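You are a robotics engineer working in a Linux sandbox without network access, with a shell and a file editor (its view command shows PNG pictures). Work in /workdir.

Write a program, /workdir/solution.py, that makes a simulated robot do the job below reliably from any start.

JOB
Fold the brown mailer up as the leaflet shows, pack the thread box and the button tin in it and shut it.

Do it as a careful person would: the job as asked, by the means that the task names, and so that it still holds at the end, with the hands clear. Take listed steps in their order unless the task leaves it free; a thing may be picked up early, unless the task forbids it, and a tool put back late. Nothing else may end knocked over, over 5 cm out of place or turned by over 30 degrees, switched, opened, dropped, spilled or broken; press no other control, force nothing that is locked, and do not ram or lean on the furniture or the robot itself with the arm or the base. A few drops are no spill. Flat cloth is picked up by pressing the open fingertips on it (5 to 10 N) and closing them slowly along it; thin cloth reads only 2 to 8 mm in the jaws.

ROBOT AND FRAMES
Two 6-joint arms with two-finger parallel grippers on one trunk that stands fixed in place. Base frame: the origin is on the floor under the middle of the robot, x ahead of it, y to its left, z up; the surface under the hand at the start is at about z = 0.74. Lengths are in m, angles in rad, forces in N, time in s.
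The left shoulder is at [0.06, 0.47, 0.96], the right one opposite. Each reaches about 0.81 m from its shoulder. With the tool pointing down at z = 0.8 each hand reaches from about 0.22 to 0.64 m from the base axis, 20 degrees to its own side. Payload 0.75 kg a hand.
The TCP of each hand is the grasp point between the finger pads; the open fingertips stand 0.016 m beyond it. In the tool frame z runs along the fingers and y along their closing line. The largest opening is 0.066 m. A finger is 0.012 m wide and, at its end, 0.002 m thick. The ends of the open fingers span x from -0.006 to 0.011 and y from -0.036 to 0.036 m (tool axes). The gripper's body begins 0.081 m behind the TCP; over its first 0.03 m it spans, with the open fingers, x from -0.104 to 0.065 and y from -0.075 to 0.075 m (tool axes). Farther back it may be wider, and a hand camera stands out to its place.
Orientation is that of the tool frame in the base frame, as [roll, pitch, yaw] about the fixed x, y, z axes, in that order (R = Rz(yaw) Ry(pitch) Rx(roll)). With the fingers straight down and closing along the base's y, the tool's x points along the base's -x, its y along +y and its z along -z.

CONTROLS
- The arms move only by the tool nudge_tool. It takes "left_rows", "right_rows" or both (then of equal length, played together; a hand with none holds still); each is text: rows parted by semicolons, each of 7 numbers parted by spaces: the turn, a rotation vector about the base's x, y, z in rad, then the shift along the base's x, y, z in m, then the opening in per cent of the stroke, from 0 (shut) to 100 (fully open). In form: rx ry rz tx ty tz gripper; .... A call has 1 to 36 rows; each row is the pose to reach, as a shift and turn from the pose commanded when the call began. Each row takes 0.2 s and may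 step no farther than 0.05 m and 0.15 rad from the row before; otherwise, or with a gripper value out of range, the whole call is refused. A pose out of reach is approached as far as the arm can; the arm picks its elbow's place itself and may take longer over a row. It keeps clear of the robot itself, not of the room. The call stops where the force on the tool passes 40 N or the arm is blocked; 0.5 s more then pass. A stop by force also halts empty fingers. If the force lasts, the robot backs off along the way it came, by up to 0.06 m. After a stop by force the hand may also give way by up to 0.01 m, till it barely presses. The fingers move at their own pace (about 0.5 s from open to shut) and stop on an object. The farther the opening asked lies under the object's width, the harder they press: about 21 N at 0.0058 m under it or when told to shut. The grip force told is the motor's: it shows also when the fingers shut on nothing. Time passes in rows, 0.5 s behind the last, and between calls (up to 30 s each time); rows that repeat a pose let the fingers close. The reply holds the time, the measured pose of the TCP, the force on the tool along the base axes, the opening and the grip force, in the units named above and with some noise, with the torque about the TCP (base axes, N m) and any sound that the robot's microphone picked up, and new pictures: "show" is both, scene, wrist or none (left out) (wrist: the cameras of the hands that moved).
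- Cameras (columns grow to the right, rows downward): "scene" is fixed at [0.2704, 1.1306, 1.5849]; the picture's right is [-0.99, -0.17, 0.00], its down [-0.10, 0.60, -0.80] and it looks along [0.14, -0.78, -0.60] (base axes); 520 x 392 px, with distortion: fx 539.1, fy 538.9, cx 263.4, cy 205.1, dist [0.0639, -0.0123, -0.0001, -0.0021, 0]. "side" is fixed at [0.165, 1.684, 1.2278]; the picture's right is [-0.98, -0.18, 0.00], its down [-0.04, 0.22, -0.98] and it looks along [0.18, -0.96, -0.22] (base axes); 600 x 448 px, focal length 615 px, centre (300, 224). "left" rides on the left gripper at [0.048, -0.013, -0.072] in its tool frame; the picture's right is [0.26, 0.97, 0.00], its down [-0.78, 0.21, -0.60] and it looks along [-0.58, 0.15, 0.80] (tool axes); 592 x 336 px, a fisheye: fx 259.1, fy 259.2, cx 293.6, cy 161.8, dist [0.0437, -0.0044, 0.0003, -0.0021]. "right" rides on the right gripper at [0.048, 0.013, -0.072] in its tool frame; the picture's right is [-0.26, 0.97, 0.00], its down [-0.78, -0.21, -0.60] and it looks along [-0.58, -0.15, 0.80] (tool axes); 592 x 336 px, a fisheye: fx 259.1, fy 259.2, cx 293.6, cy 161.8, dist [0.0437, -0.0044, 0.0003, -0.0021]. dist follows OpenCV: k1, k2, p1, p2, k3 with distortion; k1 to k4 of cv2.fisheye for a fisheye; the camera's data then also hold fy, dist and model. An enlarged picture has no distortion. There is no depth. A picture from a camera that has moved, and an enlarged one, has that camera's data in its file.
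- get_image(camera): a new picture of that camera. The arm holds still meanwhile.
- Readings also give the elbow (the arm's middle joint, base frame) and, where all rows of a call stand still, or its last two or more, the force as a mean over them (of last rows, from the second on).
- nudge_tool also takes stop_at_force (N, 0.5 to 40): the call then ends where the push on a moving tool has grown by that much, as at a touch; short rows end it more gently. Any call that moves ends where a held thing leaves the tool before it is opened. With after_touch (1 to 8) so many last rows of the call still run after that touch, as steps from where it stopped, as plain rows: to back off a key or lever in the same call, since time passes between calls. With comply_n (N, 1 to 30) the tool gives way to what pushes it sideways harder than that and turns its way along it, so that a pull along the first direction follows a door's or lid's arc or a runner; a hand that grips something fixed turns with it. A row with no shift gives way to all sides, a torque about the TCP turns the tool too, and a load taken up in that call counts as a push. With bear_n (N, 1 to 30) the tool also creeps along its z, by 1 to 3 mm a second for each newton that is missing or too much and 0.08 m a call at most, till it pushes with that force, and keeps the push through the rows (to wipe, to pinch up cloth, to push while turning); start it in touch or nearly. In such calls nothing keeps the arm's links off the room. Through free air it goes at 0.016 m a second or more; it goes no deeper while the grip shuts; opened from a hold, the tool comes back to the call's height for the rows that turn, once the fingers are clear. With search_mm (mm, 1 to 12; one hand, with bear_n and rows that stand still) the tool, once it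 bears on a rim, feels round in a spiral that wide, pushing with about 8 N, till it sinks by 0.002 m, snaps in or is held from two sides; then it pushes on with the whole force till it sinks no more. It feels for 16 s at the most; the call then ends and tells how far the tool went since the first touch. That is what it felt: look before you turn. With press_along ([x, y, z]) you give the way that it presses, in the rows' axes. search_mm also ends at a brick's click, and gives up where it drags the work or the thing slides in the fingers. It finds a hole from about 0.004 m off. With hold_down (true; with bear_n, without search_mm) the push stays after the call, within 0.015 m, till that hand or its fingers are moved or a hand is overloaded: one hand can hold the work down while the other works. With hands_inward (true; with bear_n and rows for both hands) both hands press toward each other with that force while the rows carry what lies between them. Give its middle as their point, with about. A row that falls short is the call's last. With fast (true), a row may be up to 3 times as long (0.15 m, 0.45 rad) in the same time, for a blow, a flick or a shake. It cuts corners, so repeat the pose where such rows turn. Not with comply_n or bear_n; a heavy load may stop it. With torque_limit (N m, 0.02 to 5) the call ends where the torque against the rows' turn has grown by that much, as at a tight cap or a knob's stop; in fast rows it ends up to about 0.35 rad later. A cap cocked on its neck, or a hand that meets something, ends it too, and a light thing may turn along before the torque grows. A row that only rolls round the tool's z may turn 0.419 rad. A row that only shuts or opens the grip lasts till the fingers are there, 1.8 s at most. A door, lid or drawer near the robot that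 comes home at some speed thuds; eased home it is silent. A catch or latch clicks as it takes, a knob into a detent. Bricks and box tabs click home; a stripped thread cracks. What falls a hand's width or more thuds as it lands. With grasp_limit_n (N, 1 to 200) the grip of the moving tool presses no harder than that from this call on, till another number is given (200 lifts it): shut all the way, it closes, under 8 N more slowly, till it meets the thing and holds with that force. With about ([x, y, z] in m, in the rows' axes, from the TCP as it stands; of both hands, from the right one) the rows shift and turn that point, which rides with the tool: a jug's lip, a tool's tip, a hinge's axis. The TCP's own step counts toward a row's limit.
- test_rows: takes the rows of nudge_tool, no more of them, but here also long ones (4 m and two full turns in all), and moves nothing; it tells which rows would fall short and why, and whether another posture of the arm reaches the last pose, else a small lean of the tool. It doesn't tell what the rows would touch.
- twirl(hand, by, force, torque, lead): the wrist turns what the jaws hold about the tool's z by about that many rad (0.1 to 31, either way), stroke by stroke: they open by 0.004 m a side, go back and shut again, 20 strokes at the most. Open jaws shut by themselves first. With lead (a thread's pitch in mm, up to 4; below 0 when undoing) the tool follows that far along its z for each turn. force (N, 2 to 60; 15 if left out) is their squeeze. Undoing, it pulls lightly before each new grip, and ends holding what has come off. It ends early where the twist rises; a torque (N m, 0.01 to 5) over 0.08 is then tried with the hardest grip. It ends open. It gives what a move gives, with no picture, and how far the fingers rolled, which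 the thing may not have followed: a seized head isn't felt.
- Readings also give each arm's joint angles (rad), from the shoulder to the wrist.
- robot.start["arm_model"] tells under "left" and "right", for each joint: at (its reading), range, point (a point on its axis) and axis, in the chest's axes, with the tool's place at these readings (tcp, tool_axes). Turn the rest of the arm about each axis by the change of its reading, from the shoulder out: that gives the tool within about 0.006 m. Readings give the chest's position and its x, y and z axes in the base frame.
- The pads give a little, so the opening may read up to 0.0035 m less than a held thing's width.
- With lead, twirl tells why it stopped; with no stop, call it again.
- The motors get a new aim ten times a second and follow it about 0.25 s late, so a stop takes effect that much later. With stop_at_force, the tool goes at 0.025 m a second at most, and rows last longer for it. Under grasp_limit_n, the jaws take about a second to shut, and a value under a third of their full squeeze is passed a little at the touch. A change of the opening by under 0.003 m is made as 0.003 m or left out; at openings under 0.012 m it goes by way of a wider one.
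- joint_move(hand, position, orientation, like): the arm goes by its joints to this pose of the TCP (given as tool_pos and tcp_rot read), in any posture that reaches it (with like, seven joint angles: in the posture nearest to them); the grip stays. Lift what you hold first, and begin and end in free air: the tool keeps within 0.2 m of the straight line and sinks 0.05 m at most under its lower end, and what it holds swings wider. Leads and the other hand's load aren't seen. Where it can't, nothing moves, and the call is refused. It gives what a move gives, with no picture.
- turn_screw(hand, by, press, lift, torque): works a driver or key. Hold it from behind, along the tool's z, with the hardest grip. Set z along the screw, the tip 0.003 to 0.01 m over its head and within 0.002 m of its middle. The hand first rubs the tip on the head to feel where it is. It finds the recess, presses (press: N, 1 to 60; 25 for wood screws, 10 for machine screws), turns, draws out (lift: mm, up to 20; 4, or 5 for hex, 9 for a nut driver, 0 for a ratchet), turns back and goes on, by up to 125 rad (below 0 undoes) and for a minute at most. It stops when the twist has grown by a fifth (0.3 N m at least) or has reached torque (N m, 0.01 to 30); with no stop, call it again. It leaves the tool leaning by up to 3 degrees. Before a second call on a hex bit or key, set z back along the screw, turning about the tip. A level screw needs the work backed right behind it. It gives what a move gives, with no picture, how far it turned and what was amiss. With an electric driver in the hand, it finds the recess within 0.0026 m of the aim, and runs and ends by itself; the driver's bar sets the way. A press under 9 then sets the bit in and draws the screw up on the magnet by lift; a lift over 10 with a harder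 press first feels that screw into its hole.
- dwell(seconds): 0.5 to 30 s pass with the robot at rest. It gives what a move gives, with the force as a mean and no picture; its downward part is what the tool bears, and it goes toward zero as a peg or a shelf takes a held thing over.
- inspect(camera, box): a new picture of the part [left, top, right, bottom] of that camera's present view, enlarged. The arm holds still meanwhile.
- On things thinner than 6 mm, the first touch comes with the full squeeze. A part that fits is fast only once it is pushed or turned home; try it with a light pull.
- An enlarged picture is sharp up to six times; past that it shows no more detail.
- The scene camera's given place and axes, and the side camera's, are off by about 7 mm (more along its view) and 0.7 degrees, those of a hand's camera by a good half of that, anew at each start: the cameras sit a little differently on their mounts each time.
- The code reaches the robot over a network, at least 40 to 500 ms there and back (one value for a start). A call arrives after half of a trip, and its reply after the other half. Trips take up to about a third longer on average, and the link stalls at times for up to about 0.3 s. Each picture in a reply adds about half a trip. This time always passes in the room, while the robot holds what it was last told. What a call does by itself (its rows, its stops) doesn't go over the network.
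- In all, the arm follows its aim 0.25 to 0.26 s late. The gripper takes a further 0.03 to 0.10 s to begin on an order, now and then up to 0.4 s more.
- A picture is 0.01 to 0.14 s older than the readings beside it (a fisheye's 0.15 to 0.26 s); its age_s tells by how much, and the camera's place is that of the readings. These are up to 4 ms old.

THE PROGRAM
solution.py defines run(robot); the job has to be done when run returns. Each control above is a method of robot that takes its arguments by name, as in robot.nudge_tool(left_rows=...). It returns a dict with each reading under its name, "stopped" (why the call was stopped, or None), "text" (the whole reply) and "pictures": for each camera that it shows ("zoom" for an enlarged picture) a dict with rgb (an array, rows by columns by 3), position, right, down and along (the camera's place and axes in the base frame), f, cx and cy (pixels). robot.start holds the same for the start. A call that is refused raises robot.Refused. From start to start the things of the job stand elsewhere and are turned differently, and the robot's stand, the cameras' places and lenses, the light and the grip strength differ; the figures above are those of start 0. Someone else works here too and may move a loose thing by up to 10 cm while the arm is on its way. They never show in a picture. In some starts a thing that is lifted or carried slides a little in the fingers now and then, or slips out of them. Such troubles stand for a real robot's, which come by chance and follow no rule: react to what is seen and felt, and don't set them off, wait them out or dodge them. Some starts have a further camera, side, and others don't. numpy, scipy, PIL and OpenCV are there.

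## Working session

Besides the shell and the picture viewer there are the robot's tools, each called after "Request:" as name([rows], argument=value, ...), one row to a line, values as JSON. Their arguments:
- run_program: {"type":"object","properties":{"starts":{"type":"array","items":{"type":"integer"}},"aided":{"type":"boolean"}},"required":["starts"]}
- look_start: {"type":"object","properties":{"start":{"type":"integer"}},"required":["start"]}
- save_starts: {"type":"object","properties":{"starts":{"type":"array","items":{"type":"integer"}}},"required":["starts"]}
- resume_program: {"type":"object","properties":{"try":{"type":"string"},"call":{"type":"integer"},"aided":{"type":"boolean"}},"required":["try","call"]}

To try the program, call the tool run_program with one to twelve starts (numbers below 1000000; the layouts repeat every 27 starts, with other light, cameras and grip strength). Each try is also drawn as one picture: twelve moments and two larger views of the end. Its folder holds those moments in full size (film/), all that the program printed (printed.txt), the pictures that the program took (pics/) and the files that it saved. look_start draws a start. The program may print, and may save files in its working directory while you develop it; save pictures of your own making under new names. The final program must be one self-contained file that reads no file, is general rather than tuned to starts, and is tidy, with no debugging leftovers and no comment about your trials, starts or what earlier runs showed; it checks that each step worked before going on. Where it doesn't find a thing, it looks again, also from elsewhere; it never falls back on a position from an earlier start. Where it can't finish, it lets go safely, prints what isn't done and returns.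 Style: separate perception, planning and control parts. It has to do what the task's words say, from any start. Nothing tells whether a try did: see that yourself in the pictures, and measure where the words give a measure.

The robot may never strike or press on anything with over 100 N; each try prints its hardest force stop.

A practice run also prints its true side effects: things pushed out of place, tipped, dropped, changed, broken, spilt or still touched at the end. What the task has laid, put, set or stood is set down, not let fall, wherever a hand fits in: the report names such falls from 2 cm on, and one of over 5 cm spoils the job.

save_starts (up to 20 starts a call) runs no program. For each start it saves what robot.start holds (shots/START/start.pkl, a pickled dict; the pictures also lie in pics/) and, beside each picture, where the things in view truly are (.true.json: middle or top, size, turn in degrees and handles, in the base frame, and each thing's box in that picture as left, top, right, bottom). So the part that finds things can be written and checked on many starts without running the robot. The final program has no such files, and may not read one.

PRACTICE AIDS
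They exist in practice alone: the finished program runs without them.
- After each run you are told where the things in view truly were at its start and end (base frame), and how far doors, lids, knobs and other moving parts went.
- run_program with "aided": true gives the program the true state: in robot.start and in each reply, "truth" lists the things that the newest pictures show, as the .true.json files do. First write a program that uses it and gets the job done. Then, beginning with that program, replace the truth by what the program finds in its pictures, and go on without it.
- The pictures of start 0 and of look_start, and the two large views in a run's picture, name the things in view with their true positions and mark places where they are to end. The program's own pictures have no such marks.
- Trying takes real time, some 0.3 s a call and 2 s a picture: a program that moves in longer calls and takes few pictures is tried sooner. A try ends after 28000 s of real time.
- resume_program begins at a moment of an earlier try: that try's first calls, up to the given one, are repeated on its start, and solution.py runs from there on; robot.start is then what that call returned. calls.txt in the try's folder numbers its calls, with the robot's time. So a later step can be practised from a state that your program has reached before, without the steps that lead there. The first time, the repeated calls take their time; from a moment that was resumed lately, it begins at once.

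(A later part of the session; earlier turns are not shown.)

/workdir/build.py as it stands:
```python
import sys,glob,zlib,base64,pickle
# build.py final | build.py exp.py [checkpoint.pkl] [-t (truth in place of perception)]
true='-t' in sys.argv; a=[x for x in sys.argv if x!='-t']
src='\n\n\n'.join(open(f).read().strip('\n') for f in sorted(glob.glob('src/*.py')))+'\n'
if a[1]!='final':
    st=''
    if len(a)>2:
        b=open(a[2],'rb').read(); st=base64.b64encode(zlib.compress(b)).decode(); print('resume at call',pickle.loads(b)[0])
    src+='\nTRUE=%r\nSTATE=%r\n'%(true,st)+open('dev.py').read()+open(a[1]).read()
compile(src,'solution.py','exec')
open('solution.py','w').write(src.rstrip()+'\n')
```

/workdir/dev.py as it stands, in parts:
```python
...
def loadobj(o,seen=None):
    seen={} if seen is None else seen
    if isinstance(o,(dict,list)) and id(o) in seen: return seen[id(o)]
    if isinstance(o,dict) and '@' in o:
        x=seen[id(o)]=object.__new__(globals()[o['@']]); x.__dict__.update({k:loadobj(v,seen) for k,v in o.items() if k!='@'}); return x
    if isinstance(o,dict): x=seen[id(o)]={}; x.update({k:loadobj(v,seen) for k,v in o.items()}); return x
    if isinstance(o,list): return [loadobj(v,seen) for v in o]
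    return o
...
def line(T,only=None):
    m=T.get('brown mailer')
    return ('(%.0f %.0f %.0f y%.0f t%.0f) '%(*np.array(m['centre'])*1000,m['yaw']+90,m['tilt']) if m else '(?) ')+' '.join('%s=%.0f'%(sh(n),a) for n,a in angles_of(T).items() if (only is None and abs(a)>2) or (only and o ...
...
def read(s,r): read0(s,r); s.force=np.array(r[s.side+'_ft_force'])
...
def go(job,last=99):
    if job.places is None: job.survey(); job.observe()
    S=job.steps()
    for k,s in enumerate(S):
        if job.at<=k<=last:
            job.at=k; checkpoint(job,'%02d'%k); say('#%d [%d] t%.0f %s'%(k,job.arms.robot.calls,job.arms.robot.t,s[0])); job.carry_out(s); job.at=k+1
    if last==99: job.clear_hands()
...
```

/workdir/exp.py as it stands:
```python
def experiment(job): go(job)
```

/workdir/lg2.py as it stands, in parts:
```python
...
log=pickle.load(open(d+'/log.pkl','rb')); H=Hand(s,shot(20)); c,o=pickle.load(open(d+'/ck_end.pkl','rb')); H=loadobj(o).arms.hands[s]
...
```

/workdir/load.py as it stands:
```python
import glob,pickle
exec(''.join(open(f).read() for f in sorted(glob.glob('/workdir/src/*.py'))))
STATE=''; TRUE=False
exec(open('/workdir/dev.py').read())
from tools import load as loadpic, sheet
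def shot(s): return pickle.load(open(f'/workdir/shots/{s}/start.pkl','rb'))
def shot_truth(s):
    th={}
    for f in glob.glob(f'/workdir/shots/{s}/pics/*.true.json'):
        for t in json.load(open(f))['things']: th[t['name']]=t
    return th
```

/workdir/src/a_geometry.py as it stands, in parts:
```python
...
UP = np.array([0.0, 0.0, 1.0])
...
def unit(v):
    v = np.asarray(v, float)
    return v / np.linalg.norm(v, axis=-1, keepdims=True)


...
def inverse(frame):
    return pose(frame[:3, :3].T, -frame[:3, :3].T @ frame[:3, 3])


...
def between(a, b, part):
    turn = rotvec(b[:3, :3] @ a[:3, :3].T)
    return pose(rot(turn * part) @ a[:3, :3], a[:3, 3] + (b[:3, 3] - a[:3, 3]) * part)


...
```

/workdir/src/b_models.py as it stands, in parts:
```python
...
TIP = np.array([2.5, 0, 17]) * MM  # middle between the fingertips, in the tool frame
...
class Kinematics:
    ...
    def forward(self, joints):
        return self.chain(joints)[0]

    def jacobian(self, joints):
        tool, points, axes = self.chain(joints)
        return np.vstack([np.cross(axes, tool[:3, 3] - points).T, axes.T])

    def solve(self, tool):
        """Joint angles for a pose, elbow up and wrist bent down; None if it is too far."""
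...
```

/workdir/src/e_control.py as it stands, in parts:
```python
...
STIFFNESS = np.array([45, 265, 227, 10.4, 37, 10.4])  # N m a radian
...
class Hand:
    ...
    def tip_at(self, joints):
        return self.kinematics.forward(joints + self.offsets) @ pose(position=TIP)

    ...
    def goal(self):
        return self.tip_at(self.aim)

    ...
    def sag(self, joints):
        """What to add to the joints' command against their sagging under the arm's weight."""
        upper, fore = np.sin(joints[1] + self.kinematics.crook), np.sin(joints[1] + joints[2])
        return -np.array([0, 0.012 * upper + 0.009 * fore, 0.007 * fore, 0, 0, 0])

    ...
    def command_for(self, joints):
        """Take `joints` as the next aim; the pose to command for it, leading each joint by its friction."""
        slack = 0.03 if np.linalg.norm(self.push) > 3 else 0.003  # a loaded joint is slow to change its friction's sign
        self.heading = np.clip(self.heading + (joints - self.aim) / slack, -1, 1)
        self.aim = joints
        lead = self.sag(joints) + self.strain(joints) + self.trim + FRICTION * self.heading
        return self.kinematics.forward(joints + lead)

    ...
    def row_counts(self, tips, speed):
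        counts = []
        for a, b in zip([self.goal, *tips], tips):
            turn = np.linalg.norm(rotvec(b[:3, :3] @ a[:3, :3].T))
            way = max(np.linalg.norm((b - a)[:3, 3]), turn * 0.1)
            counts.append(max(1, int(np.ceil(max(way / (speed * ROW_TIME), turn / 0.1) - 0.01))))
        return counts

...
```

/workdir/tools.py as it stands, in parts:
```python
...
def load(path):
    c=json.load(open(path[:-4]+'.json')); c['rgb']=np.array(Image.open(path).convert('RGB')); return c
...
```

```bash
cd /workdir && cat probe.py; cat t_stops.py; cat lg2.py; cat t_drag.py | head -40; sed -n 1,94p src/d_planning.py
```

```text
import numpy as np
def run(robot):
    s = robot.start
    print(s['t'], s['left_tool_pos'])
    T = {}
    for r in (robot.inspect(camera='scene', box=[150, 80, 370, 245]), robot.get_image(camera='left'), robot.get_image(camera='right')):
        for t in r.get('truth', []): T[t['name'].replace('brown mailer ', '')] = t
    m = T.get('brown mailer'); print(m and (m['centre'], m['yaw'], m['tilt']), {k: round(t['now']) for k, t in T.items() if 'now' in t and abs(t['now']) > 2})
import pickle,glob,collections
n=0
for d in sorted(glob.glob('runs/0[6-8]?_start*')):
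    if int(d[5:8])<69: continue
    try: L=pickle.load(open(d+'/log.pkl','rb'))
    except Exception: continue
    n+=1
    for e in L:
        s=e['r'].get('stopped') or ''
        if s and 'left the tool' not in s or 'out of reach' in e['r'].get('text',''):
            print(d[5:],e['call'],[w[0] for w in e['where'] if w[0] not in('play','g','move','follow','call')][-3:],e['moved'],s[11:70])
print(n)
import sys
from load import *
# lg2.py RUNPAT side from to : per-call fingertips in the mailer frame
np.set_printoptions(precision=1,suppress=True,linewidth=200)
d=glob.glob('runs/'+sys.argv[1])[0]; s=sys.argv[2]
log=pickle.load(open(d+'/log.pkl','rb')); H=Hand(s,shot(20)); c,o=pickle.load(open(d+'/ck_end.pkl','rb')); H=loadobj(o).arms.hands[s]
f=lambda T,w:' '.join('(%.0f %.0f %.1f)'%tuple(p) for p in apply(Mi@T,[[0,w/2,0],[0,-w/2,0]] if w>.012 else [[0,0,0]])*1000)
for e in log:
    r=e['r']
    if int(sys.argv[3])<=e['call']<=int(sys.argv[4]) and s+'_joint angles' in r:
        h=e['hands'][s]; H.read(r); H.aim=h['aim']; Mi=inverse(e['frame']); w=[x for x in e['where'] if x[0] not in('play','g','move','follow')]
        print(e['call'],w[-1][0][:9],''.join(m[0] for m in e['moved']),f(H.tip,H.width),'miss(%.0f %.0f %.0f)'%tuple(Mi[:3,:3]@(H.tip-H.goal)[:3,3]*1000),'F(%.0f %.0f %.0f)'%tuple(Mi[:3,:3]@H.force),'w%.1f g%.0f'%(H.width*1000,r[s+'_grip_force']),(r['stopped'] or '')[11:60],r.get('heard') or '')
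from sim import *
import time
rng=np.random.default_rng(0)
for n in range(27):
    t=shot_truth(n); m=t['brown mailer']; A=Arms(type('R',(),{'start':shot(n)})); P=work_places(m['centre'][0]-.1,.7415)
    M=Mailer(place(*m['centre'][:2],m['yaw']+90)); t0=time.time()
    H=drag_holds(A.hands.values(),M,P[0])
    print(n,'%.0f %.0f %.0f'%(*np.array(m['centre'][:2])*1000,m['yaw']+90),{h.side[0]:(v[0],v[1],round(min(ease(h,way_down(x,v)) for x in (M,Mailer(P[0]))),2)) for h,v in H.items()},'%.1f'%(time.time()-t0))
# ---------------------------------------------------------------- planning

def survey_poses(hand, mailer):
    """Poses that show the blank to a hand's camera from differing postures."""
    spot = apply(mailer, [0.03, 0.03 * SIDES[hand.side], 0])
    way = spot - hand.kinematics.shoulder
    facing = rot(UP * np.arctan2(way[1], way[0]))
    poses = []
    for back, aside, spin, distance in [(10, 0, 0, 0.14), (35, -20, 60, 0.12), (0, 15, 100, 0.11),
                                        (35, 0, 0, 0.09), (30, 25, -50, 0.12), (5, -20, -100, 0.11)]:
        for more in [*range(0, 60, 5), -10, -20, -30]:
            rotation = facing @ attitude((-back - more, aside), spin)
            tip = pose(rotation, spot - rotation[:, 2] * (distance + abs(more) * MM))
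            if ease(hand, [tip]) > 0.1 and tip[2, 3] > TABLE_Z + 0.06:
                poses.append(tip)
                break
    return poses


def drawn_back(tip, distance):
    return shifted(tip, -distance * tip[:3, 2])


def ease(hand, way):
    """How safely a hand can follow straight lines through the poses; below 0 it cannot."""
    tips = [between(a, b, part) for a, b in zip(way, way[1:]) for part in (0, 0.25, 0.5, 0.75)] + [way[-1]]
    rows = [hand.joints_for(tip) for tip in tips]
    margin = min(hand.kinematics.margin(joints) for joints in rows)
    if margin < 0 or np.abs(np.diff(rows + rows[-1:], axis=0)).max() > 0.7:
        return -1.0
    return min(margin, 10 * min(platform_distance(hand_points(tip, OPENING)) for tip in tips) - 0.01)


def easiest(options, rate, enough=0.15):
    """The first option that rates well enough, else the best."""
    best = (0.0, None)
    for option in options:
        rating = rate(option)
        if rating >= enough:
            return option
        best = max(best, (rating, option), key=lambda pair: pair[0])
    if best[1] is None:
        raise Failure("a place is out of the hand's reach")
    return best[1]


def arm_solid(hand, joints):
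    """Points of a hand and its forearm, and their radii."""
    tip, axes = hand.tip_at(joints), hand.kinematics.chain(joints)[1]
    points = np.vstack([hand_points(tip, hand.grip * OPENING / 100), apply(tip, hand.load)])
    forearm = np.linspace(axes[2], axes[4], 10)
    return np.vstack([points, forearm]), np.r_[np.zeros(len(points)), np.full(len(forearm), 0.04)]


def clearance(hand, joints, mailer, other):
    """The least distance of an arm from the mailer, the other arm, the platform and low things on the table."""
    (points, radii), (others, other_radii) = arm_solid(hand, joints), arm_solid(other, other.aim)
    gaps, nearest = cKDTree(others).query(points)
    return min((mailer.distance(points) - radii).min(), (gaps - radii - other_radii[nearest]).min(),
               platform_distance(points), points[:, 2].min() - TABLE_Z - 0.02)


def rest_pose(hand):
    side = SIDES[hand.side]
    return pose(attitude(spin=-30 * side), (0.34, 0.33 * side, 0.98))


def watch_poses(hand, mailer):
    """Poses beside the mailer from which the hand's camera sees all of it, the best first."""
    side, (x, y) = SIDES[hand.side], mailer.frame[:2, 3]
    nearer = np.clip(x - 0.05, 0.28, 0.34)
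    poses = [pose(attitude((15, 45 * side), -15 * side), (x + 0.01, y + 0.125 * side, TABLE_Z + 0.21)),
             pose(attitude((0, 15 * side), -50 * side), (nearer, y + 0.2 * side, TABLE_Z + 0.225)),
             rest_pose(hand)]
    if mailer.angles["lid"] > 45:  # only a low view shows how far the lid stands over the walls
        poses.insert(0, pose(attitude((12, 68 * side), -15 * side), (x - 0.005, y + 0.19 * side, TABLE_Z + 0.125)))
    return ([tip for tip in poses if hand.margin(tip) > 0.08] + poses[-1:] * 2)[:3]


def look_down_pose(hand, spot):
    """A pose that shows a spot on the table to the hand's camera, clear of its fingers."""
    way = np.append(unit((hand.kinematics.shoulder - spot)[:2]), 0)
    rotations = [attitude(lean * way[:2], spin) for lean in (15, 30, 45) for spin in (180, 90 * SIDES[hand.side])]
    spots = [spot + way * max(0, np.linalg.norm((hand.kinematics.shoulder - spot)[:2]) - reach) for reach in (1, 0.6)]
    return easiest([drawn_back(pose(rotation, spot), 0.19) for spot in spots for rotation in rotations], hand.margin)


def front_grasp(hand, mailer, angle):
    """The pose in which a hand straddles the front wall, when this stands at that angle."""
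    side, u = SIDES[hand.side], -51.5 - 48 / np.tan(np.radians(angle))
    return mailer.tool((u, 28 * side, 42), (0, 38 if side > 0 else -45), -90 * side)


def side_grasp(hand, mailer):
```

```bash
cd /workdir && cat > e1.py <<'E'
def experiment(job):
    go(job,0)
E
python3 build.py e1.py
```

```text
(no output)
```

Request:
run_program(starts=[901,907,911], aided=true)

```text
start 901: the program ran to its end; ended at 242 s after 160 calls; force stops 3, the hardest at 64 N; side effects: parcel right side is still touched; picture: runs/105_start901/film.png
truly, at the start (base frame, m): brown mailer middle [0.298, 0.212, 0.741], turned -72.0 degrees; thread box middle [0.484, -0.131, 0.753], turned -102.0 degrees; brown mailer inside top [0.301, 0.214, 0.743], turned -72.0 degrees; button tin middle [0.4, -0.12, 0.752], turned -88.0 degrees; goods tray middle [0.445, -0.126, 0.746], turned -98.0 degrees; brown mailer lid middle [0.45, 0.263, 0.741], turned to -0.0 degrees (shut 90.0, open 0.0); brown mailer left lid wing middle [0.419, 0.356, 0.741], turned to 0.0 degrees (shut 90.0, open 0.0); brown mailer right inner wall middle [0.355, 0.039, 0.741], turned to -0.0 degrees (shut 90.0, open 0.0); brown mailer tuck flap middle [0.522, 0.287, 0.741], turned to -0.0 degrees (shut 90.0, open 0.0); brown mailer back wall middle [0.375, 0.238, 0.741], turned to -0.0 degrees (shut 90.0, open 0.0); brown mailer left back ear middle [0.339, 0.339, 0.741], turned to 0.0 degrees (shut 90.0, open 0.0); brown mailer right wall top middle [0.345, 0.069, 0.741], turned to -0.0 degrees (shut 90.0, open 0.0); brown mailer right lid wing middle [0.481, 0.17, 0.741], turned to 0.0 degrees (shut 90.0, open 0.0); brown mailer right outer wall middle [0.335, 0.1, 0.741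], turned to -0.0 degrees (shut 90.0, open 0.0); brown mailer right front ear middle [0.256, 0.085, 0.741], turned to -0.0 degrees (shut 90.0, open 0.0); brown mailer left outer wall middle [0.261, 0.324, 0.741], turned to -0.0 degrees (shut 90.0, open 0.0)
truly, at the end (base frame, m): brown mailer middle [0.372, 0.212, 0.742], turned -88.0 degrees; thread box middle [0.484, -0.131, 0.753], turned -102.0 degrees; brown mailer inside top [0.376, 0.212, 0.743], turned -88.0 degrees; button tin middle [0.4, -0.12, 0.752], turned -88.0 degrees; brown mailer right wall top middle [0.376, 0.061, 0.741], turned to 0.4 degrees (shut 90.0, open 0.0); brown mailer right outer wall middle [0.375, 0.094, 0.741], turned to -0.0 degrees (shut 90.0, open 0.0); brown mailer right inner wall middle [0.377, 0.029, 0.742], turned to -0.0 degrees (shut 90.0, open 0.0); brown mailer right front ear middle [0.297, 0.102, 0.75], turned to 0.0 degrees (shut 90.0, open 0.0); brown mailer right back ear middle [0.455, 0.107, 0.742], turned to 0.0 degrees (shut 90.0, open 0.0); brown mailer front wall middle [0.293, 0.21, 0.751], turned to 18.5 degrees (shut 90.0, open 0.0); brown mailer back wall middle [0.453, 0.214, 0.742], turned to -0.0 degrees (shut 90.0, open 0.0); brown mailer right lid wing middle [0.535, 0.118, 0.742], turned to 0.0 degrees (shut 90.0, open 0.0); goods tray middle [0.445, -0.126, 0.746], turned -98.0 degrees; brown mailer lid middle [0.533, 0.216, 0.742], turned to -0.0 degrees (shut 90.0, open 0.0); brown mailer left wall top middle [0.368, 0.363, 0.742], turned to 0.6 degrees (shut 90.0, open 0.0); brown mailer left outer wall middle [0.369, 0.33, 0.742], turned to 0.0 degrees (shut 90.0, open 0.0)
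truly, parts that move: brown mailer lid turns from 90 (shut) to 0 (open) degrees: -0 at the start, -0 to -0 on the way, -0 at the end; brown mailer left lid wing turns from 90 (shut) to 0 (open) degrees: 0 at the start, 0 to 0.1 on the way, 0.1 at the end; brown mailer right inner wall turns from 90 (shut) to 0 (open) degrees: -0 at the start, -0 to -0 on the way, -0 at the end; brown mailer tuck flap turns from 90 (shut) to 0 (open) degrees: -0 at the start, -0 to -0 on the way, -0 at the end; brown mailer back wall turns from 90 (shut) to 0 (open) degrees: -0 at the start, -0 to -0 on the way, -0 at the end; brown mailer left back ear turns from 90 (shut) to 0 (open) degrees: 0 at the start, 0 to 0.1 on the way, 0.1 at the end; brown mailer right wall top turns from 90 (shut) to 0 (open) degrees: -0 at the start, -0 to 0.4 on the way, 0.4 at the end; brown mailer right lid wing turns from 90 (shut) to 0 (open) degrees: 0 at the start, 0 to 0 on the way, 0 at the end
step 1 DONE

start 907: the program ran to its end; ended at 156 s after 87 calls; force stops 0; side effects: parcel right side is still touched; picture: runs/105_start907/film.png
truly, at the start (base frame, m): brown mailer middle [0.349, 0.145, 0.741], turned -116.0 degrees; thread box middle [0.386, -0.121, 0.753], turned 24.0 degrees; brown mailer inside top [0.352, 0.143, 0.743], turned -116.0 degrees; button tin middle [0.426, -0.196, 0.752], turned 38.0 degrees; brown mailer back wall middle [0.422, 0.11, 0.741], turned to -0.0 degrees (shut 90.0, open 0.0); brown mailer left back ear middle [0.467, 0.208, 0.741], turned to 0.0 degrees (shut 90.0, open 0.0); brown mailer left outer wall middle [0.4, 0.252, 0.741], turned to -0.0 degrees (shut 90.0, open 0.0); brown mailer front wall middle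 [0.276, 0.18, 0.741], turned to 0.0 degrees (shut 90.0, open 0.0); goods tray middle [0.405, -0.157, 0.746], turned 28.0 degrees; brown mailer lid middle [0.494, 0.076, 0.741], turned to -0.0 degrees (shut 90.0, open 0.0); brown mailer left wall top middle [0.414, 0.281, 0.741], turned to -0.0 degrees (shut 90.0, open 0.0); brown mailer right back ear middle [0.374, 0.014, 0.741], turned to 0.0 degrees (shut 90.0, open 0.0); brown mailer left front ear middle [0.324, 0.276, 0.741], turned to -0.0 degrees (shut 90.0, open 0.0); brown mailer right outer wall middle [0.298, 0.039, 0.741], turned to -0.0 degrees (shut 90.0, open 0.0); brown mailer left lid wing middle [0.536, 0.164, 0.741], turned to 0.0 degrees (shut 90.0, open 0.0); brown mailer right inner wall middle [0.27, -0.02, 0.741], turned to -0.0 degrees (shut 90.0, open 0.0)
truly, at the end (base frame, m): brown mailer middle [0.387, 0.213, 0.742], turned -93.0 degrees; thread box middle [0.386, -0.121, 0.753], turned 24.0 degrees; brown mailer inside top [0.391, 0.213, 0.743], turned -93.0 degrees; button tin middle [0.426, -0.196, 0.752], turned 38.0 degrees; brown mailer right wall top middle [0.38, 0.063, 0.741], turned to 0.3 degrees (shut 90.0, open 0.0); brown mailer right outer wall middle [0.382, 0.095, 0.741], turned to -0.0 degrees (shut 90.0, open 0.0); brown mailer right inner wall middle [0.379, 0.031, 0.742], turned to -0.0 degrees (shut 90.0, open 0.0); brown mailer right front ear middle [0.304, 0.109, 0.751], turned to 0.0 degrees (shut 90.0, open 0.0); brown mailer right back ear middle [0.462, 0.102, 0.742], turned to 0.0 degrees (shut 90.0, open 0.0); brown mailer front wall middle [0.308, 0.217, 0.751], turned to 19.0 degrees (shut 90.0, open 0.0); brown mailer back wall middle [0.468, 0.21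, 0.742], turned to -0.0 degrees (shut 90.0, open 0.0); brown mailer right lid wing middle [0.543, 0.108, 0.742], turned to 0.0 degrees (shut 90.0, open 0.0); brown mailer left wall top middle [0.394, 0.364, 0.742], turned to 0.2 degrees (shut 90.0, open 0.0); brown mailer left outer wall middle [0.392, 0.331, 0.742], turned to 0.0 degrees (shut 90.0, open 0.0); brown mailer lid middle [0.547, 0.206, 0.742], turned to -0.0 degrees (shut 90.0, open 0.0); brown mailer left inner wall middle [0.395, 0.396, 0.742], turned to -0.0 degrees (shut 90.0, open 0.0)
truly, parts that move: brown mailer back wall turns from 90 (shut) to 0 (open) degrees: -0 at the start, -0 to -0 on the way, -0 at the end; brown mailer left back ear turns from 90 (shut) to 0 (open) degrees: 0 at the start, 0 to 0 on the way, 0 at the end; brown mailer left outer wall turns from 90 (shut) to 0 (open) degrees: -0 at the start, -0 to -0 on the way, 0 at the end; brown mailer front wall turns from 90 (shut) to 0 (open) degrees: 0 at the start, 0 to 45.6 on the way, 19 at the end; brown mailer lid turns from 90 (shut) to 0 (open) degrees: -0 at the start, -0 to -0 on the way, -0 at the end; brown mailer left wall top turns from 90 (shut) to 0 (open) degrees: -0 at the start, -0 to 0.2 on the way, 0.2 at the end; brown mailer right back ear turns from 90 (shut) to 0 (open) degrees: 0 at the start, 0 to 0 on the way, 0 at the end; brown mailer left front ear turns from 90 (shut) to 0 (open) degrees: -0 at the start, -0 to -0 on the way, 0 at the end
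step 1 DONE

start 911: the program ran to its end; ended at 137 s after 84 calls; force stops 0; side effects: parcel right side is still touched; picture: runs/105_start911/film.png
truly, at the start (base frame, m): brown mailer middle [0.335, 0.095, 0.741], turned -80.0 degrees; thread box middle [0.421, -0.202, 0.753], turned 24.0 degrees; brown mailer inside top [0.339, 0.095, 0.743], turned -80.0 degrees; button tin middle [0.461, -0.277, 0.752], turned 38.0 degrees; goods tray middle [0.44, -0.237, 0.746], turned 28.0 degrees; brown mailer front wall middle [0.256, 0.08, 0.741], turned to -0.0 degrees (shut 90.0, open 0.0); brown mailer back wall middle [0.415, 0.109, 0.741], turned to -0.0 degrees (shut 90.0, open 0.0); brown mailer left outer wall middle [0.314, 0.211, 0.741], turned to -0.0 degrees (shut 90.0, open 0.0); brown mailer left front ear middle [0.238, 0.186, 0.741], turned to -0.0 degrees (shut 90.0, open 0.0); brown mailer left back ear middle [0.394, 0.214, 0.741], turned to 0.0 degrees (shut 90.0, open 0.0); brown mailer left wall top middle [0.308, 0.243, 0.741], turned to -0.0 degrees (shut 90.0, open 0.0); brown mailer right outer wall middle [0.356, -0.022, 0.741], turned to -0.0 degrees (shut 90.0, open 0.0); brown mailer right inner wall middle [0.367, -0.085, 0.741], turned to -0.0 degrees (shut 90.0, open 0.0); brown mailer right front ear middle [0.276, -0.025, 0.741], turned to -0.0 degrees (shut 90.0, open 0.0); brown mailer right back ear middle [0.432, 0.003, 0.741], turned to 0.0 degrees (shut 90.0, open 0.0); brown mailer left inner wall middle [0.303, 0.275, 0.741], turned to -0.0 degrees (shut 90.0, open 0.0)
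truly, at the end (base frame, m): brown mailer middle [0.386, 0.202, 0.742], turned -88.0 degrees; thread box middle [0.421, -0.202, 0.753], turned 24.0 degrees; brown mailer inside top [0.39, 0.203, 0.743], turned -88.0 degrees; button tin middle [0.461, -0.277, 0.752], turned 38.0 degrees; brown mailer right wall top middle [0.392, 0.052, 0.741], turned to 0.4 degrees (shut 90.0, open 0.0); brown mailer right outer wall middle [0.391, 0.085, 0.741], turned to -0.0 degrees (shut 90.0, open 0.0); brown mailer right inner wall middle [0.394, 0.02, 0.742], turned to -0.0 degrees (shut 90.0, open 0.0); brown mailer right front ear middle [0.312, 0.092, 0.75], turned to 0.0 degrees (shut 90.0, open 0.0); brown mailer right back ear middle [0.47, 0.098, 0.742], turned to 0.0 degrees (shut 90.0, open 0.0); brown mailer front wall middle [0.307, 0.199, 0.751], turned to 18.5 degrees (shut 90.0, open 0.0); brown mailer back wall middle [0.467, 0.206, 0.742], turned to -0.0 degrees (shut 90.0, open 0.0); brown mailer right lid wing middle [0.551, 0.111, 0.742], turned to 0.0 degrees (shut 90.0, open 0.0); brown mailer lid middle [0.546, 0.209, 0.741], turned to 0.0 degrees (shut 90.0, open 0.0); brown mailer left wall top middle [0.38, 0.353, 0.742], turned to 0.2 degrees (shut 90.0, open 0.0); brown mailer left outer wall middle [0.381, 0.32, 0.742], turned to 0.0 degrees (shut 90.0, open 0.0); brown mailer left inner wall middle [0.378, 0.385, 0.742], turned to -0.0 degrees (shut 90.0, open 0.0)
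truly, parts that move: brown mailer front wall turns from 90 (shut) to 0 (open) degrees: -0 at the start, -0 to 45.1 on the way, 18.5 at the end; brown mailer back wall turns from 90 (shut) to 0 (open) degrees: -0 at the start, -0 to -0 on the way, -0 at the end; brown mailer left outer wall turns from 90 (shut) to 0 (open) degrees: -0 at the start, -0 to -0 on the way, 0 at the end; brown mailer left front ear turns from 90 (shut) to 0 (open) degrees: -0 at the start, -0 to -0 on the way, 0 at the end; brown mailer left back ear turns from 90 (shut) to 0 (open) degrees: 0 at the start, 0 to 0 on the way, 0 at the end; brown mailer left wall top turns from 90 (shut) to 0 (open) degrees: -0 at the start, -0 to 0.2 on the way, 0.2 at the end; brown mailer right outer wall turns from 90 (shut) to 0 (open) degrees: -0 at the start, -0 to -0 on the way, -0 at the end; brown mailer right inner wall turns from 90 (shut) to 0 (open) degrees: -0 at the start, -0 to -0 on the way, -0 at the end
step 1 DONE
```

```bash
cd /workdir && cat runs/105_start901/say.txt | cut -c1-200; python3 lg2.py 105_start901 left 40 53; python3 lg2.py 105_start901 right 40 53; python3 - <<'E'
import pickle
L=pickle.load(open('/workdir/runs/105_start901/log.pkl','rb'))
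for e in L:
    if e['r'].get('stopped') and e['call']<130: print(e['call'],e['r']['text'][:1100],'\n')
E
```

```text
 O[39] q0.99 (297 212 y18) d(-1 -0 0)  
#0 [39] t62 prise the front wall up
  > drag [39]
  [52] row 3 (left hand): the force on the tool passed its limit a
 RECOVER[54] stopped in row 3 (left hand): the force on the tool passed its limit at 64 N (the readings prepare:1967 bring:1954 g:2277 drag:1437 move_together:1284 give_up:1239
 O[64] q1.00 (303 209 y16) d(-1 -1 -1)  front=1/? back=-0/-0
  > drag [64]
  [77] row 3 (left hand): the force on the tool passed its limit a
 RECOVER[79] stopped in row 3 (left hand): the force on the tool passed its limit at 44 N (the readings prepare:1963 bring:1954 g:2277 drag:1437 move_together:1284 give_up:1239
 O[89] q0.99 (308 206 y16) d(-1 -2 -0)  front=0/? back=-0/-0
  > drag [89]
  [102] row 3 (left hand): the force on the tool passed its limit a
 RECOVER[104] stopped in row 3 (left hand): the force on the tool passed its limit at 40 N (the readings prepare:1963 bring:1954 g:2277 drag:1437 move_together:1284 give_up:1239
 O[114] q0.99 (313 205 y15) d(-1 -1 -0)  front=0/? back=-0/-0
  > drag [114]
 O[134] q1.00 (372 212 y1) d(-1 -1 -1)  
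 O[141] q1.00 (372 209 y2) d(-0 -3 0)  
  [154] (left tool)
 O[160] q0.99 (374 209 y2) d(2 -3 0)  front=23/18
40 call l (25 128 81.2) miss(0 1 -0) F(6 -5 -3) w0.0 g24  
41 call l (23 122 10.5) miss(-2 2 -1) F(1 -1 4) w0.0 g24  
42 call l (26 117 13.3) miss(1 -3 1) F(-1 1 -7) w0.0 g24  
43 call l (25 121 12.0) miss(-0 1 -0) F(5 -5 -4) w0.0 g24  
44 call l (22 124 2.4) miss(-3 4 -1) F(-2 5 21) w0.0 g24  
45 call l (23 124 2.4) miss(-2 4 -1) F(-3 6 18) w0.0 g25  
46 call l (23 123 3.0) miss(-2 3 -0) F(-0 4 25) w0.0 g24  
47 call r (23 124 2.8) miss(-2 4 -0) F(-1 5 26) w0.0 g24  
48 call r (23 124 2.8) miss(-2 4 -0) F(-2 5 27) w0.0 g24  
49 call r (23 124 2.8) miss(-2 4 -0) F(-1 5 26) w0.0 g24  
50 call r (23 124 2.8) miss(-2 4 -0) F(-2 6 26) w0.0 g25  
51 call r (23 124 2.8) miss(-2 4 -0) F(-2 3 26) w0.0 g24  
52 call lr (34 119 2.6) miss(-105 35 -0) F(-5 5 17) w0.9 g3 row 3 (left hand): the force on the tool passed i 
53 call  (33 119 2.6) miss(-1 0 -0) F(-7 7 14) w0.1 g0  
40 call l (-26 -96 235.8) (-30 -140 187.2) miss(1 3 0) F(-3 -3 1) w66.0 g0  
41 call l (-26 -96 235.8) (-30 -140 187.2) miss(1 3 0) F(-3 -3 2) w66.0 g0  
42 call l (-26 -96 235.8) (-30 -140 187.2) miss(1 3 0) F(-2 -2 1) w66.0 g0  
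43 call l (-26 -96 235.8) (-30 -140 187.2) miss(1 3 0) F(-2 -2 2) w66.0 g0  
44 call l (-26 -96 234.5) (-30 -141 186.0) miss(1 3 -1) F(-3 -2 0) w66.0 g0  
45 call l (-26 -96 234.5) (-30 -141 186.0) miss(1 3 -1) F(-1 -2 2) w66.0 g0  
46 call l (-26 -96 234.8) (-30 -140 186.3) miss(1 3 -1) F(-2 -1 2) w66.0 g0  
47 call r (19 -147 78.9) miss(2 -0 2) F(-5 -5 2) w0.0 g26  
48 call r (25 -131 12.9) miss(0 -1 1) F(-11 -10 3) w0.0 g26  
49 call r (26 -128 5.3) miss(1 2 2) F(-13 -11 5) w0.0 g26  
50 call r (24 -130 5.1) miss(-1 1 2) F(3 3 8) w0.0 g26  
51 call r (24 -130 4.6) miss(-1 0 2) F(8 8 12) w0.0 g25  
52 call lr (27 -135 4.6) miss(-34 19 2) F(-5 -6 3) w0.0 g26 row 3 (left hand): the force on the tool passed i 
53 call  (26 -135 4.4) miss(-34 19 1) F(-5 -4 0) w0.0 g26  
52 t: 82.0
left_tool_pos: [0.2913, 0.3324, 0.7594]
left_tcp_rot: [-3.125, 0.159, 1.838]
left_ft_force: [-5.9, 3.2, 16.6]
left_torque: [0.19, 0.35, -0.1]
left_gripper_width: 0.0009
left_grip_force: 2.6
left_joint angles: [0.44, 0.264, 0.0, 2.489, 0.419, 0.325, -1.258]
left_elbow: [0.183, 0.4119, 1.234]
right_tool_pos: [0.3536, 0.0946, 0.7548]
right_tcp_rot: [-2.843, 0.358, -1.133]
right_ft_force: [-3.0, -7.2, 2.8]
right_torque: [0.15, -0.23, -0.03]
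right_gripper_width: 0.0
right_grip_force: 26.1
right_joint angles: [1.059, 0.995, 0.0, 1.061, 0.168, 0.642, -1.009]
right_elbow: [0.1991, -0.222, 1.074]
left joints allow a turn about the tool's z of: [1.745, -4.189]
right joints allow a turn about the tool's z of: [4.014, -1.92]
chest position: [-0.0001, -0.0002, 0.96]
chest axes: [[1.0, 0.0, 0.0003], [0.0, 1.0, 0.0002], [-0.0003, -0.0002, 1.0]]
stops so far: 1, the hardest at 64 N
stopped in row 3 (left hand): the force on the tool passed its limit at 64 N (the readings are from after the stop); the commanded pose is now the measured one 

77 t: 116.8
left_tool_pos: [0.2967, 0.3306, 0.7595]
left_tcp_rot: [-3.122, 0.15, 1.819]
left_ft_force: [7.1, -2.4, -0.4]
left_torque: [0.02, 0.26, 0.01]
left_gripper_width: 0.0001
left_grip_force: 0.3
left_joint angles: [0.44, 0.276, 0.0, 2.459, 0.379, 0.351, -1.237]
left_elbow: [0.1859, 0.4111, 1.2332]
right_tool_pos: [0.3576, 0.0848, 0.748]
right_tcp_rot: [-3.033, 0.607, -1.164]
right_ft_force: [-6.4, -9.1, 2.3]
right_torque: [0.12, -0.12, -0.13]
right_gripper_width: 0.0
right_grip_force: 25.7
right_joint angles: [0.941, 1.035, 0.0, 1.065, 0.7, 0.737, -1.461]
right_elbow: [0.23, -0.2373, 1.062]
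left joints allow a turn about the tool's z of: [1.745, -4.189]
right joints allow a turn about the tool's z of: [4.538, -1.571]
chest position: [0.0002, -0.0001, 0.96]
chest axes: [[1.0, -0.0001, 0.0], [0.0001, 1.0, 0.0], [0.0, 0.0, 1.0]]
stops so far: 2, the hardest at 64 N
stopped in row 3 (left hand): the force on the tool passed its limit at 44 N (the readings are from after the stop); the commanded pose is now the measured one 

102 t: 151.5
left_tool_pos: [0.3054, 0.3289, 0.7596]
left_tcp_rot: [-3.126, 0.152, 1.792]
left_ft_force: [5.1, -1.3, 0.3]
left_torque: [-0.06, 0.24, -0.02]
left_gripper_width: 0.0001
left_grip_force: 0.5
left_joint angles: [0.431, 0.29, 0.0, 2.429, 0.37, 0.365, -1.262]
left_elbow: [0.19, 0.41, 1.2309]
right_tool_pos: [0.3612, 0.0817, 0.7481]
right_tcp_rot: [-3.032, 0.614, -1.18]
right_ft_force: [-5.1, -6.3, 2.4]
right_torque: [0.07, -0.23, -0.14]
right_gripper_width: 0.0
right_grip_force: 26.0
right_joint angles: [0.934, 1.026, 0.0, 1.084, 0.716, 0.723, -1.471]
right_elbow: [0.2309, -0.239, 1.0639]
left joints allow a turn about the tool's z of: [1.745, -4.363]
right joints allow a turn about the tool's z of: [4.538, -1.571]
chest position: [0.0003, -0.0, 0.96]
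chest axes: [[1.0, -0.0001, 0.0], [0.0001, 1.0, 0.0], [0.0, 0.0, 1.0]]
stops so far: 3, the hardest at 64 N
stopped in row 3 (left hand): the force on the tool passed its limit at 40 N (the readings are from after the stop); the commanded pose is now the measured one 
```

```bash
cd /workdir && cat load.py; cat > t_d2.py <<'E'
import sys
from load import *
np.set_printoptions(precision=1,suppress=True,linewidth=200)
d='runs/105_start901'
log=pickle.load(open(d+'/log.pkl','rb')); c,o=pickle.load(open(d+'/ck_end.pkl','rb')); job=loadobj(o); A=job.arms
E={e['call']:e for e in log}
H=A.left
def eq(H,lead,q): return np.linalg.solve(H.kinematics.jacobian(q).T,STIFFNESS*lead)[:3]
for k in range(40,52):
    e=E[k]; h=e['hands']['left']; H.read(e['r']); qc=H.kinematics.solve(h['cmd'])
    print(k,'head',h['heading'],'trim',h['trim']*1000,'cmd-q-sag',(qc-H.joints-H.sag(H.joints))*1000,'Feq',eq(H,qc-H.joints-H.sag(H.joints),H.joints),'read',np.array(e['r']['left_ft_force']))
for s,hh in A.hands.items():
    h=E[51]['hands'][s]; hh.read(E[51]['r']); hh.aim,hh.command,hh.heading,hh.trim,hh.grip=h['aim'],h['cmd'],h['heading'],h['trim'],0; hh.push=-9*UP
frame=E[51]['frame']; target=job.places[0]
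ends={h:target@inverse(frame)@h.goal for h in A.hands.values()}
for hand,end in ends.items():
    way=(end-hand.goal)[:3,3]; hand.push=hand.push+3*way/np.linalg.norm(way)
count=max(h.row_counts([t],.05)[0] for h,t in ends.items())
q0=H.aim.copy(); print(np.round(q0,3)); print(np.round(H.kinematics.jacobian(q0)[:3],3)*1000)
for q in H.line([between(H.goal,ends[H],(k+1)/count) for k in range(count)],.1):
    c=H.command_for(q); qc=H.kinematics.solve(c)
    print((q-q0)*1000,'head',H.heading,'cmd z %.1f'%(c[2,3]*1000),'aim z %.1f'%(H.goal[2,3]*1000),'Feq',eq(H,qc-q-H.sag(q),q))
E
python3 t_d2.py
cat > t_d3.py <<'E'
import pickle,glob,numpy as np
np.set_printoptions(precision=0,suppress=True,linewidth=200)
rows=[]
for d in sorted(glob.glob('runs/*_start*')):
    if int(d[5:8])<72: continue
    try: L=pickle.load(open(d+'/log.pkl','rb'))
    except Exception: continue
    for a,e in zip(L,L[1:]):
        if any(w[0]=='move_together' for w in e['where']) and 'left' in e['moved'] and e['fn']=='nudge_tool' and 'left_ft_force' in a['r']:
            q=a['r']['left_joint angles']
            rows.append((q[3],d[5:],e['call'],q[5],a['r']['left_ft_force'][2],e['r']['left_ft_force'][2],(e['r']['stopped'] or '')[11:30]))
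for r in sorted(rows)[::-1][:40]: print('elbow %.2f %s [%d] q5 %.2f Fz before %.0f after %.0f %s'%r)
print(len(rows))
E
python3 t_d3.py
```

```text
import glob,pickle
exec(''.join(open(f).read() for f in sorted(glob.glob('/workdir/src/*.py'))))
STATE=''; TRUE=False
exec(open('/workdir/dev.py').read())
from tools import load as loadpic, sheet
def shot(s): return pickle.load(open(f'/workdir/shots/{s}/start.pkl','rb'))
def shot_truth(s):
    th={}
    for f in glob.glob(f'/workdir/shots/{s}/pics/*.true.json'):
        for t in json.load(open(f))['things']: th[t['name']]=t
    return th
40 head [ 1. -1.  1. -1. -1. -1.] trim [0. 0. 0. 0. 0. 0.] cmd-q-sag [  4.5 -12.5   9.4  -2.5  -8.   -1.5] Feq [-15.8   6.5   7.4] read [ 7.4 -2.5 -2.8]
41 head [ 1.   1.   0.7  1.  -1.  -1. ] trim [0. 0. 0. 0. 0. 0.] cmd-q-sag [ 2.  10.9  0.7  4.7 -3.4  4.2] Feq [  3.5  -2.5 -12.6] read [ 1.1 -0.5  4.2]
42 head [ 1. -1. -1.  1.  1.  1.] trim [-0.8 -0.8 -2.9 -1.1  1.8  4.9] cmd-q-sag [ -0.9 -12.8  -5.2   9.6   1.5  -8. ] Feq [-1.6  1.6 13.4] read [-1.5  0.6 -6.7]
43 head [-1. -1.  1.  1. -1. -1.] trim [-2.  -0.1  0.5  2.6 -1.5 -3.4] cmd-q-sag [ -3.1 -10.2   4.1  -2.8  -1.9   2.7] Feq [-7.1  4.  11.3] read [ 6.3 -2.9 -4. ]
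44 head [-1.  1.  1.  1. -1. -1.] trim [-2.  -0.1  0.5  2.6 -1.5 -3.4] cmd-q-sag [  1.9  14.9   1.8   2.6 -15.1   4. ] Feq [  3.1  -2.6 -18.9] read [-3.   4.2 21.1]
45 head [ 0.   0.3  0.2 -0.6  0.2 -0. ] trim [-2.  -0.1  0.5  2.6 -1.5 -3.4] cmd-q-sag [ 4.9 10.8 -3.7 -8.9 -2.6  9. ] Feq [  6.5  -4.9 -11.4] read [-4.9  5.2 17.7]
46 head [ 0.   0.7  0.5 -1.   0.3 -0. ] trim [-2.  -0.1  0.5  2.6 -1.5 -3.4] cmd-q-sag [  1.9  21.7   3.5   1.1  -0.  -12. ] Feq [  5.6  -2.5 -25.2] read [-1.5  3.9 25.3]
47 head [ 0.   0.7  0.5 -1.   0.3 -0. ] trim [-2.  -0.1  0.5  2.6 -1.5 -3.4] cmd-q-sag [  1.9  21.6   1.5  -0.9   2.  -10. ] Feq [  7.2  -3.4 -24.8] read [-2.8  3.9 25.8]
48 head [ 0.   0.7  0.5 -1.   0.3 -0. ] trim [-2.  -0.1  0.5  2.6 -1.5 -3.4] cmd-q-sag [ 1.9 21.6  1.5 -0.9  2.  -9. ] Feq [  7.2  -3.5 -24.7] read [-3.8  4.  26.8]
49 head [ 0.   0.7  0.5 -1.   0.3 -0. ] trim [-2.  -0.1  0.5  2.6 -1.5 -3.4] cmd-q-sag [ 1.9 21.6  1.5 -0.9  2.  -9. ] Feq [  7.2  -3.5 -24.7] read [-2.4  4.  25.9]
50 head [ 0.   0.7  0.5 -1.   0.3 -0. ] trim [-2.  -0.1  0.5  2.6 -1.5 -3.4] cmd-q-sag [ 1.9 21.6  1.5 -0.9  2.  -9. ] Feq [  7.2  -3.5 -24.7] read [-3.7  4.9 26.1]
51 head [ 0.   0.7  0.5 -1.   0.3 -0. ] trim [-2.  -0.1  0.5  2.6 -1.5 -3.4] cmd-q-sag [ 1.9 21.6  1.5 -0.9  2.  -9. ] Feq [  7.2  -3.5 -24.7] read [-2.5  2.4 26.1]
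[ 0.5  0.2  2.5  0.4  0.3 -1.2]
[[-139. -179. -425.   -3. -199.    0.]
 [-222.   91.  216.  -55.    9.    0.]
 [  -0. -261. -130.    9.  -10.   -0.]]
[-20.8  15.6 -34.8 -22.5  25.  -23. ] head [-0.7  1.  -0.7 -1.   1.  -0.8] cmd z 757.8 aim z 741.7 Feq [ 14.2  -3.9 -22.3]
[-40.1  31.6 -70.3 -42.7  50.  -46.5] head [-1.  1. -1. -1.  1. -1.] cmd z 758.3 aim z 741.7 Feq [ 17.   -4.8 -21.9]
[ -58.    48.1 -106.4  -61.2   75.2  -70.1] head [-1.  1. -1. -1.  1. -1.] cmd z 758.2 aim z 741.7 Feq [ 17.2  -4.6 -21.4]
[ -74.4   65.  -143.1  -78.3  100.6  -93.7] head [-1.  1. -1. -1.  1. -1.] cmd z 758.2 aim z 741.7 Feq [ 17.5  -4.5 -20.9]
[ -89.7   82.3 -180.5  -94.2  126.2 -117.3] head [-1.  1. -1. -1.  1. -1.] cmd z 758.2 aim z 741.7 Feq [ 17.7  -4.4 -20.5]
[-103.8  100.  -218.6 -109.   152.  -140.8] head [-1.  1. -1. -1.  1. -1.] cmd z 758.1 aim z 741.7 Feq [ 17.9  -4.3 -20.1]
[-116.9  118.1 -257.3 -122.8  178.  -164.3] head [-1.  1. -1. -1.  1. -1.] cmd z 758.1 aim z 741.7 Feq [ 18.2  -4.3 -19.7]
[-129.1  136.6 -296.7 -135.8  204.2 -187.6] head [-1.  1. -1. -1.  1. -1.] cmd z 758.1 aim z 741.7 Feq [ 18.4  -4.2 -19.3]
[-140.5  155.6 -336.9 -148.   230.6 -210.9] head [-1.  1. -1. -1.  1. -1.] cmd z 758.0 aim z 741.7 Feq [ 18.7  -4.1 -19. ]
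[-151.1  174.9 -377.7 -159.6  257.3 -234. ] head [-1.  1. -1. -1.  1. -1.] cmd z 758.0 aim z 741.7 Feq [ 18.9  -4.1 -18.7]
[-161.   194.7 -419.2 -170.5  284.3 -257.1] head [-1.  1. -1. -1.  1. -1.] cmd z 757.9 aim z 741.7 Feq [ 19.2  -4.  -18.4]
[-170.2  214.8 -461.6 -180.9  311.5 -280. ] head [-1.  1. -1. -1.  1. -1.] cmd z 757.9 aim z 741.7 Feq [ 19.5  -4.  -18.1]
elbow 2.54 088_start550 [53] q5 0.28 Fz before 20 after 2 row 3 (left hand): 
elbow 2.54 101_start604 [51] q5 0.28 Fz before 10 after 13 
elbow 2.54 087_start334 [52] q5 0.29 Fz before 15 after 13 
elbow 2.54 105_start901 [52] q5 0.28 Fz before 26 after 17 row 3 (left hand): 
elbow 2.54 072_start10 [50] q5 0.29 Fz before 17 after 17 
elbow 2.52 088_start550 [76] q5 0.29 Fz before 20 after 17 
elbow 2.49 105_start901 [77] q5 0.32 Fz before 20 after -0 row 3 (left hand): 
elbow 2.49 086_start230 [49] q5 0.28 Fz before 8 after 10 
elbow 2.49 101_start608 [75] q5 0.29 Fz before 16 after 12 
elbow 2.49 076_start122 [50] q5 0.28 Fz before 13 after 10 
elbow 2.47 105_start901 [102] q5 0.33 Fz before 17 after 0 row 3 (left hand): 
elbow 2.43 105_start901 [126] q5 0.35 Fz before 14 after 14 
elbow 2.43 076_start115 [50] q5 0.38 Fz before 13 after 9 
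elbow 2.43 086_start250 [50] q5 0.38 Fz before 14 after 8 
elbow 2.42 088_start547 [54] q5 0.38 Fz before 9 after 10 
elbow 2.42 101_start601 [51] q5 0.38 Fz before 12 after 3 
elbow 2.37 102_start619 [75] q5 0.35 Fz before 15 after 13 
elbow 2.36 088_start565 [51] q5 0.35 Fz before 12 after 14 
elbow 2.35 072_start25 [49] q5 0.35 Fz before 10 after 13 
elbow 2.33 076_start109 [51] q5 0.42 Fz before 10 after 12 
elbow 2.33 086_start217 [52] q5 0.43 Fz before 13 after 13 
elbow 2.33 088_start563 [48] q5 0.49 Fz before 24 after 20 
elbow 2.32 102_start617 [48] q5 0.49 Fz before 22 after 17 
elbow 2.32 076_start131 [46] q5 0.50 Fz before 30 after 19 
elbow 2.32 086_start266 [46] q5 0.48 Fz before 30 after -0 row 4 (left hand): 
elbow 2.30 088_start564 [53] q5 0.33 Fz before 8 after 10 
elbow 2.29 102_start618 [52] q5 0.33 Fz before 13 after 14 
elbow 2.29 086_start243 [50] q5 0.37 Fz before 10 after 13 
elbow 2.29 076_start108 [48] q5 0.37 Fz before 14 after 16 
elbow 2.29 072_start24 [52] q5 0.33 Fz before 10 after 16 
elbow 2.29 088_start553 [53] q5 0.34 Fz before 10 after 15 
elbow 2.29 087_start337 [52] q5 0.36 Fz before 15 after 17 
elbow 2.28 101_start607 [52] q5 0.37 Fz before 12 after 14 
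elbow 2.28 101_start601 [71] q5 0.44 Fz before 11 after 10 
elbow 2.28 086_start266 [62] q5 0.50 Fz before 14 after 17 
elbow 2.27 102_start616 [52] q5 0.46 Fz before 21 after 13 
elbow 2.27 088_start562 [52] q5 0.45 Fz before 14 after 15 
elbow 2.26 072_start22 [50] q5 0.47 Fz before 20 after 13 
elbow 2.21 076_start113 [52] q5 0.38 Fz before 14 after 15 
elbow 2.20 086_start248 [49] q5 0.38 Fz before 9 after 14 
104
```

```bash
cd /workdir && cat > t_d4.py <<'E'
import sys
from load import *
np.set_printoptions(precision=1,suppress=True,linewidth=200)
def wedge(H,q,way):
    J=H.kinematics.jacobian(q); lever=H.kinematics.forward(q)[:3,:3]@TIP
    Jt=J[:3]+np.cross(J[3:].T,lever).T
    c=Jt@(Jt[2]/STIFFNESS)
    return unit(way)@c/c[2], 1e-3/c[2]
rows=[]
for d in sorted(glob.glob('runs/*_start*')):
    if int(d[5:8])<72: continue
    try: L=pickle.load(open(d+'/log.pkl','rb')); c,o=pickle.load(open(d+'/ck_end.pkl','rb'))
    except Exception: continue
    A=loadobj(o).arms
    for a,e in zip(L,L[1:]):
        if any(w[0]=='move_together' for w in e['where']) and e['fn']=='nudge_tool' and 'left_ft_force' in a['r'] and not any(w[0]=='move_together' for w in a['where']):
            for s in e['moved']:
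                H=A.hands[s]; q=a['hands'][s]['aim']; way=(H.tip_at(e['hands'][s]['aim'])-H.tip_at(q))[:3,3]
                st=e['r']['stopped'] or ''
                rows.append((*wedge(H,q,way),np.linalg.norm(way)*1000,d[5:],s,a['r'][s+'_ft_force'][2],e['r'][s+'_ft_force'][2],st[11:30] if s in st else ''))
rows.sort(reverse=True)
for r in rows[:24]+[r for r in rows[24:] if r[-1]]: print('wedge %.2f kz %.1f way %.0f %s %s Fz %.0f -> %.0f %s'%r)
for s in ('left','right'): print(s,np.round(np.percentile([r[0] for r in rows if r[4]==s],[0,10,25,50,75,90,100]),2).tolist())
E
python3 t_d4.py
```

```text
wedge 1.48 kz 3.0 way 121 101_start604 left Fz 10 -> 13 
wedge 1.48 kz 2.9 way 120 088_start550 left Fz 20 -> 2 row 3 (left hand): 
wedge 1.47 kz 3.0 way 119 087_start334 left Fz 15 -> 13 
wedge 1.46 kz 3.0 way 119 072_start10 left Fz 17 -> 17 
wedge 1.46 kz 2.9 way 120 105_start901 left Fz 26 -> 17 row 3 (left hand): 
wedge 1.44 kz 2.4 way 82 076_start115 left Fz 13 -> 9 
wedge 1.43 kz 2.4 way 83 086_start250 left Fz 14 -> 8 
wedge 1.43 kz 2.4 way 81 101_start601 left Fz 12 -> 3 
wedge 1.43 kz 2.4 way 82 088_start547 left Fz 9 -> 10 
wedge 1.42 kz 2.8 way 115 088_start550 left Fz 20 -> 17 
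wedge 1.37 kz 2.7 way 110 105_start901 left Fz 20 -> -0 row 3 (left hand): 
wedge 1.31 kz 2.6 way 104 105_start901 left Fz 17 -> 0 row 3 (left hand): 
wedge 1.25 kz 2.5 way 96 105_start901 left Fz 14 -> 14 
wedge 1.09 kz 1.8 way 46 101_start601 left Fz 11 -> 10 
wedge 1.09 kz 2.5 way 127 076_start122 left Fz 13 -> 10 
wedge 1.09 kz 2.6 way 127 086_start230 left Fz 8 -> 10 
wedge 1.08 kz 2.5 way 126 101_start608 left Fz 16 -> 12 
wedge 0.97 kz 1.0 way 174 087_start333 right Fz 10 -> 12 
wedge 0.97 kz 1.0 way 176 072_start9 right Fz 11 -> 12 
wedge 0.85 kz 2.0 way 97 102_start619 left Fz 15 -> 13 
wedge 0.85 kz 1.6 way 4 086_start266 left Fz 24 -> 26 
wedge 0.83 kz 2.0 way 78 086_start217 left Fz 13 -> 13 
wedge 0.83 kz 2.0 way 77 076_start109 left Fz 10 -> 12 
wedge 0.82 kz 0.7 way 185 087_start343 right Fz 14 -> 17 
wedge 0.35 kz 2.2 way 116 086_start266 left Fz 30 -> -0 row 4 (left hand): 
left [-0.98, -0.64, -0.39, -0.04, 0.53, 1.35, 1.48]
right [-0.27, 0.07, 0.44, 0.58, 0.7, 0.78, 0.97]
```

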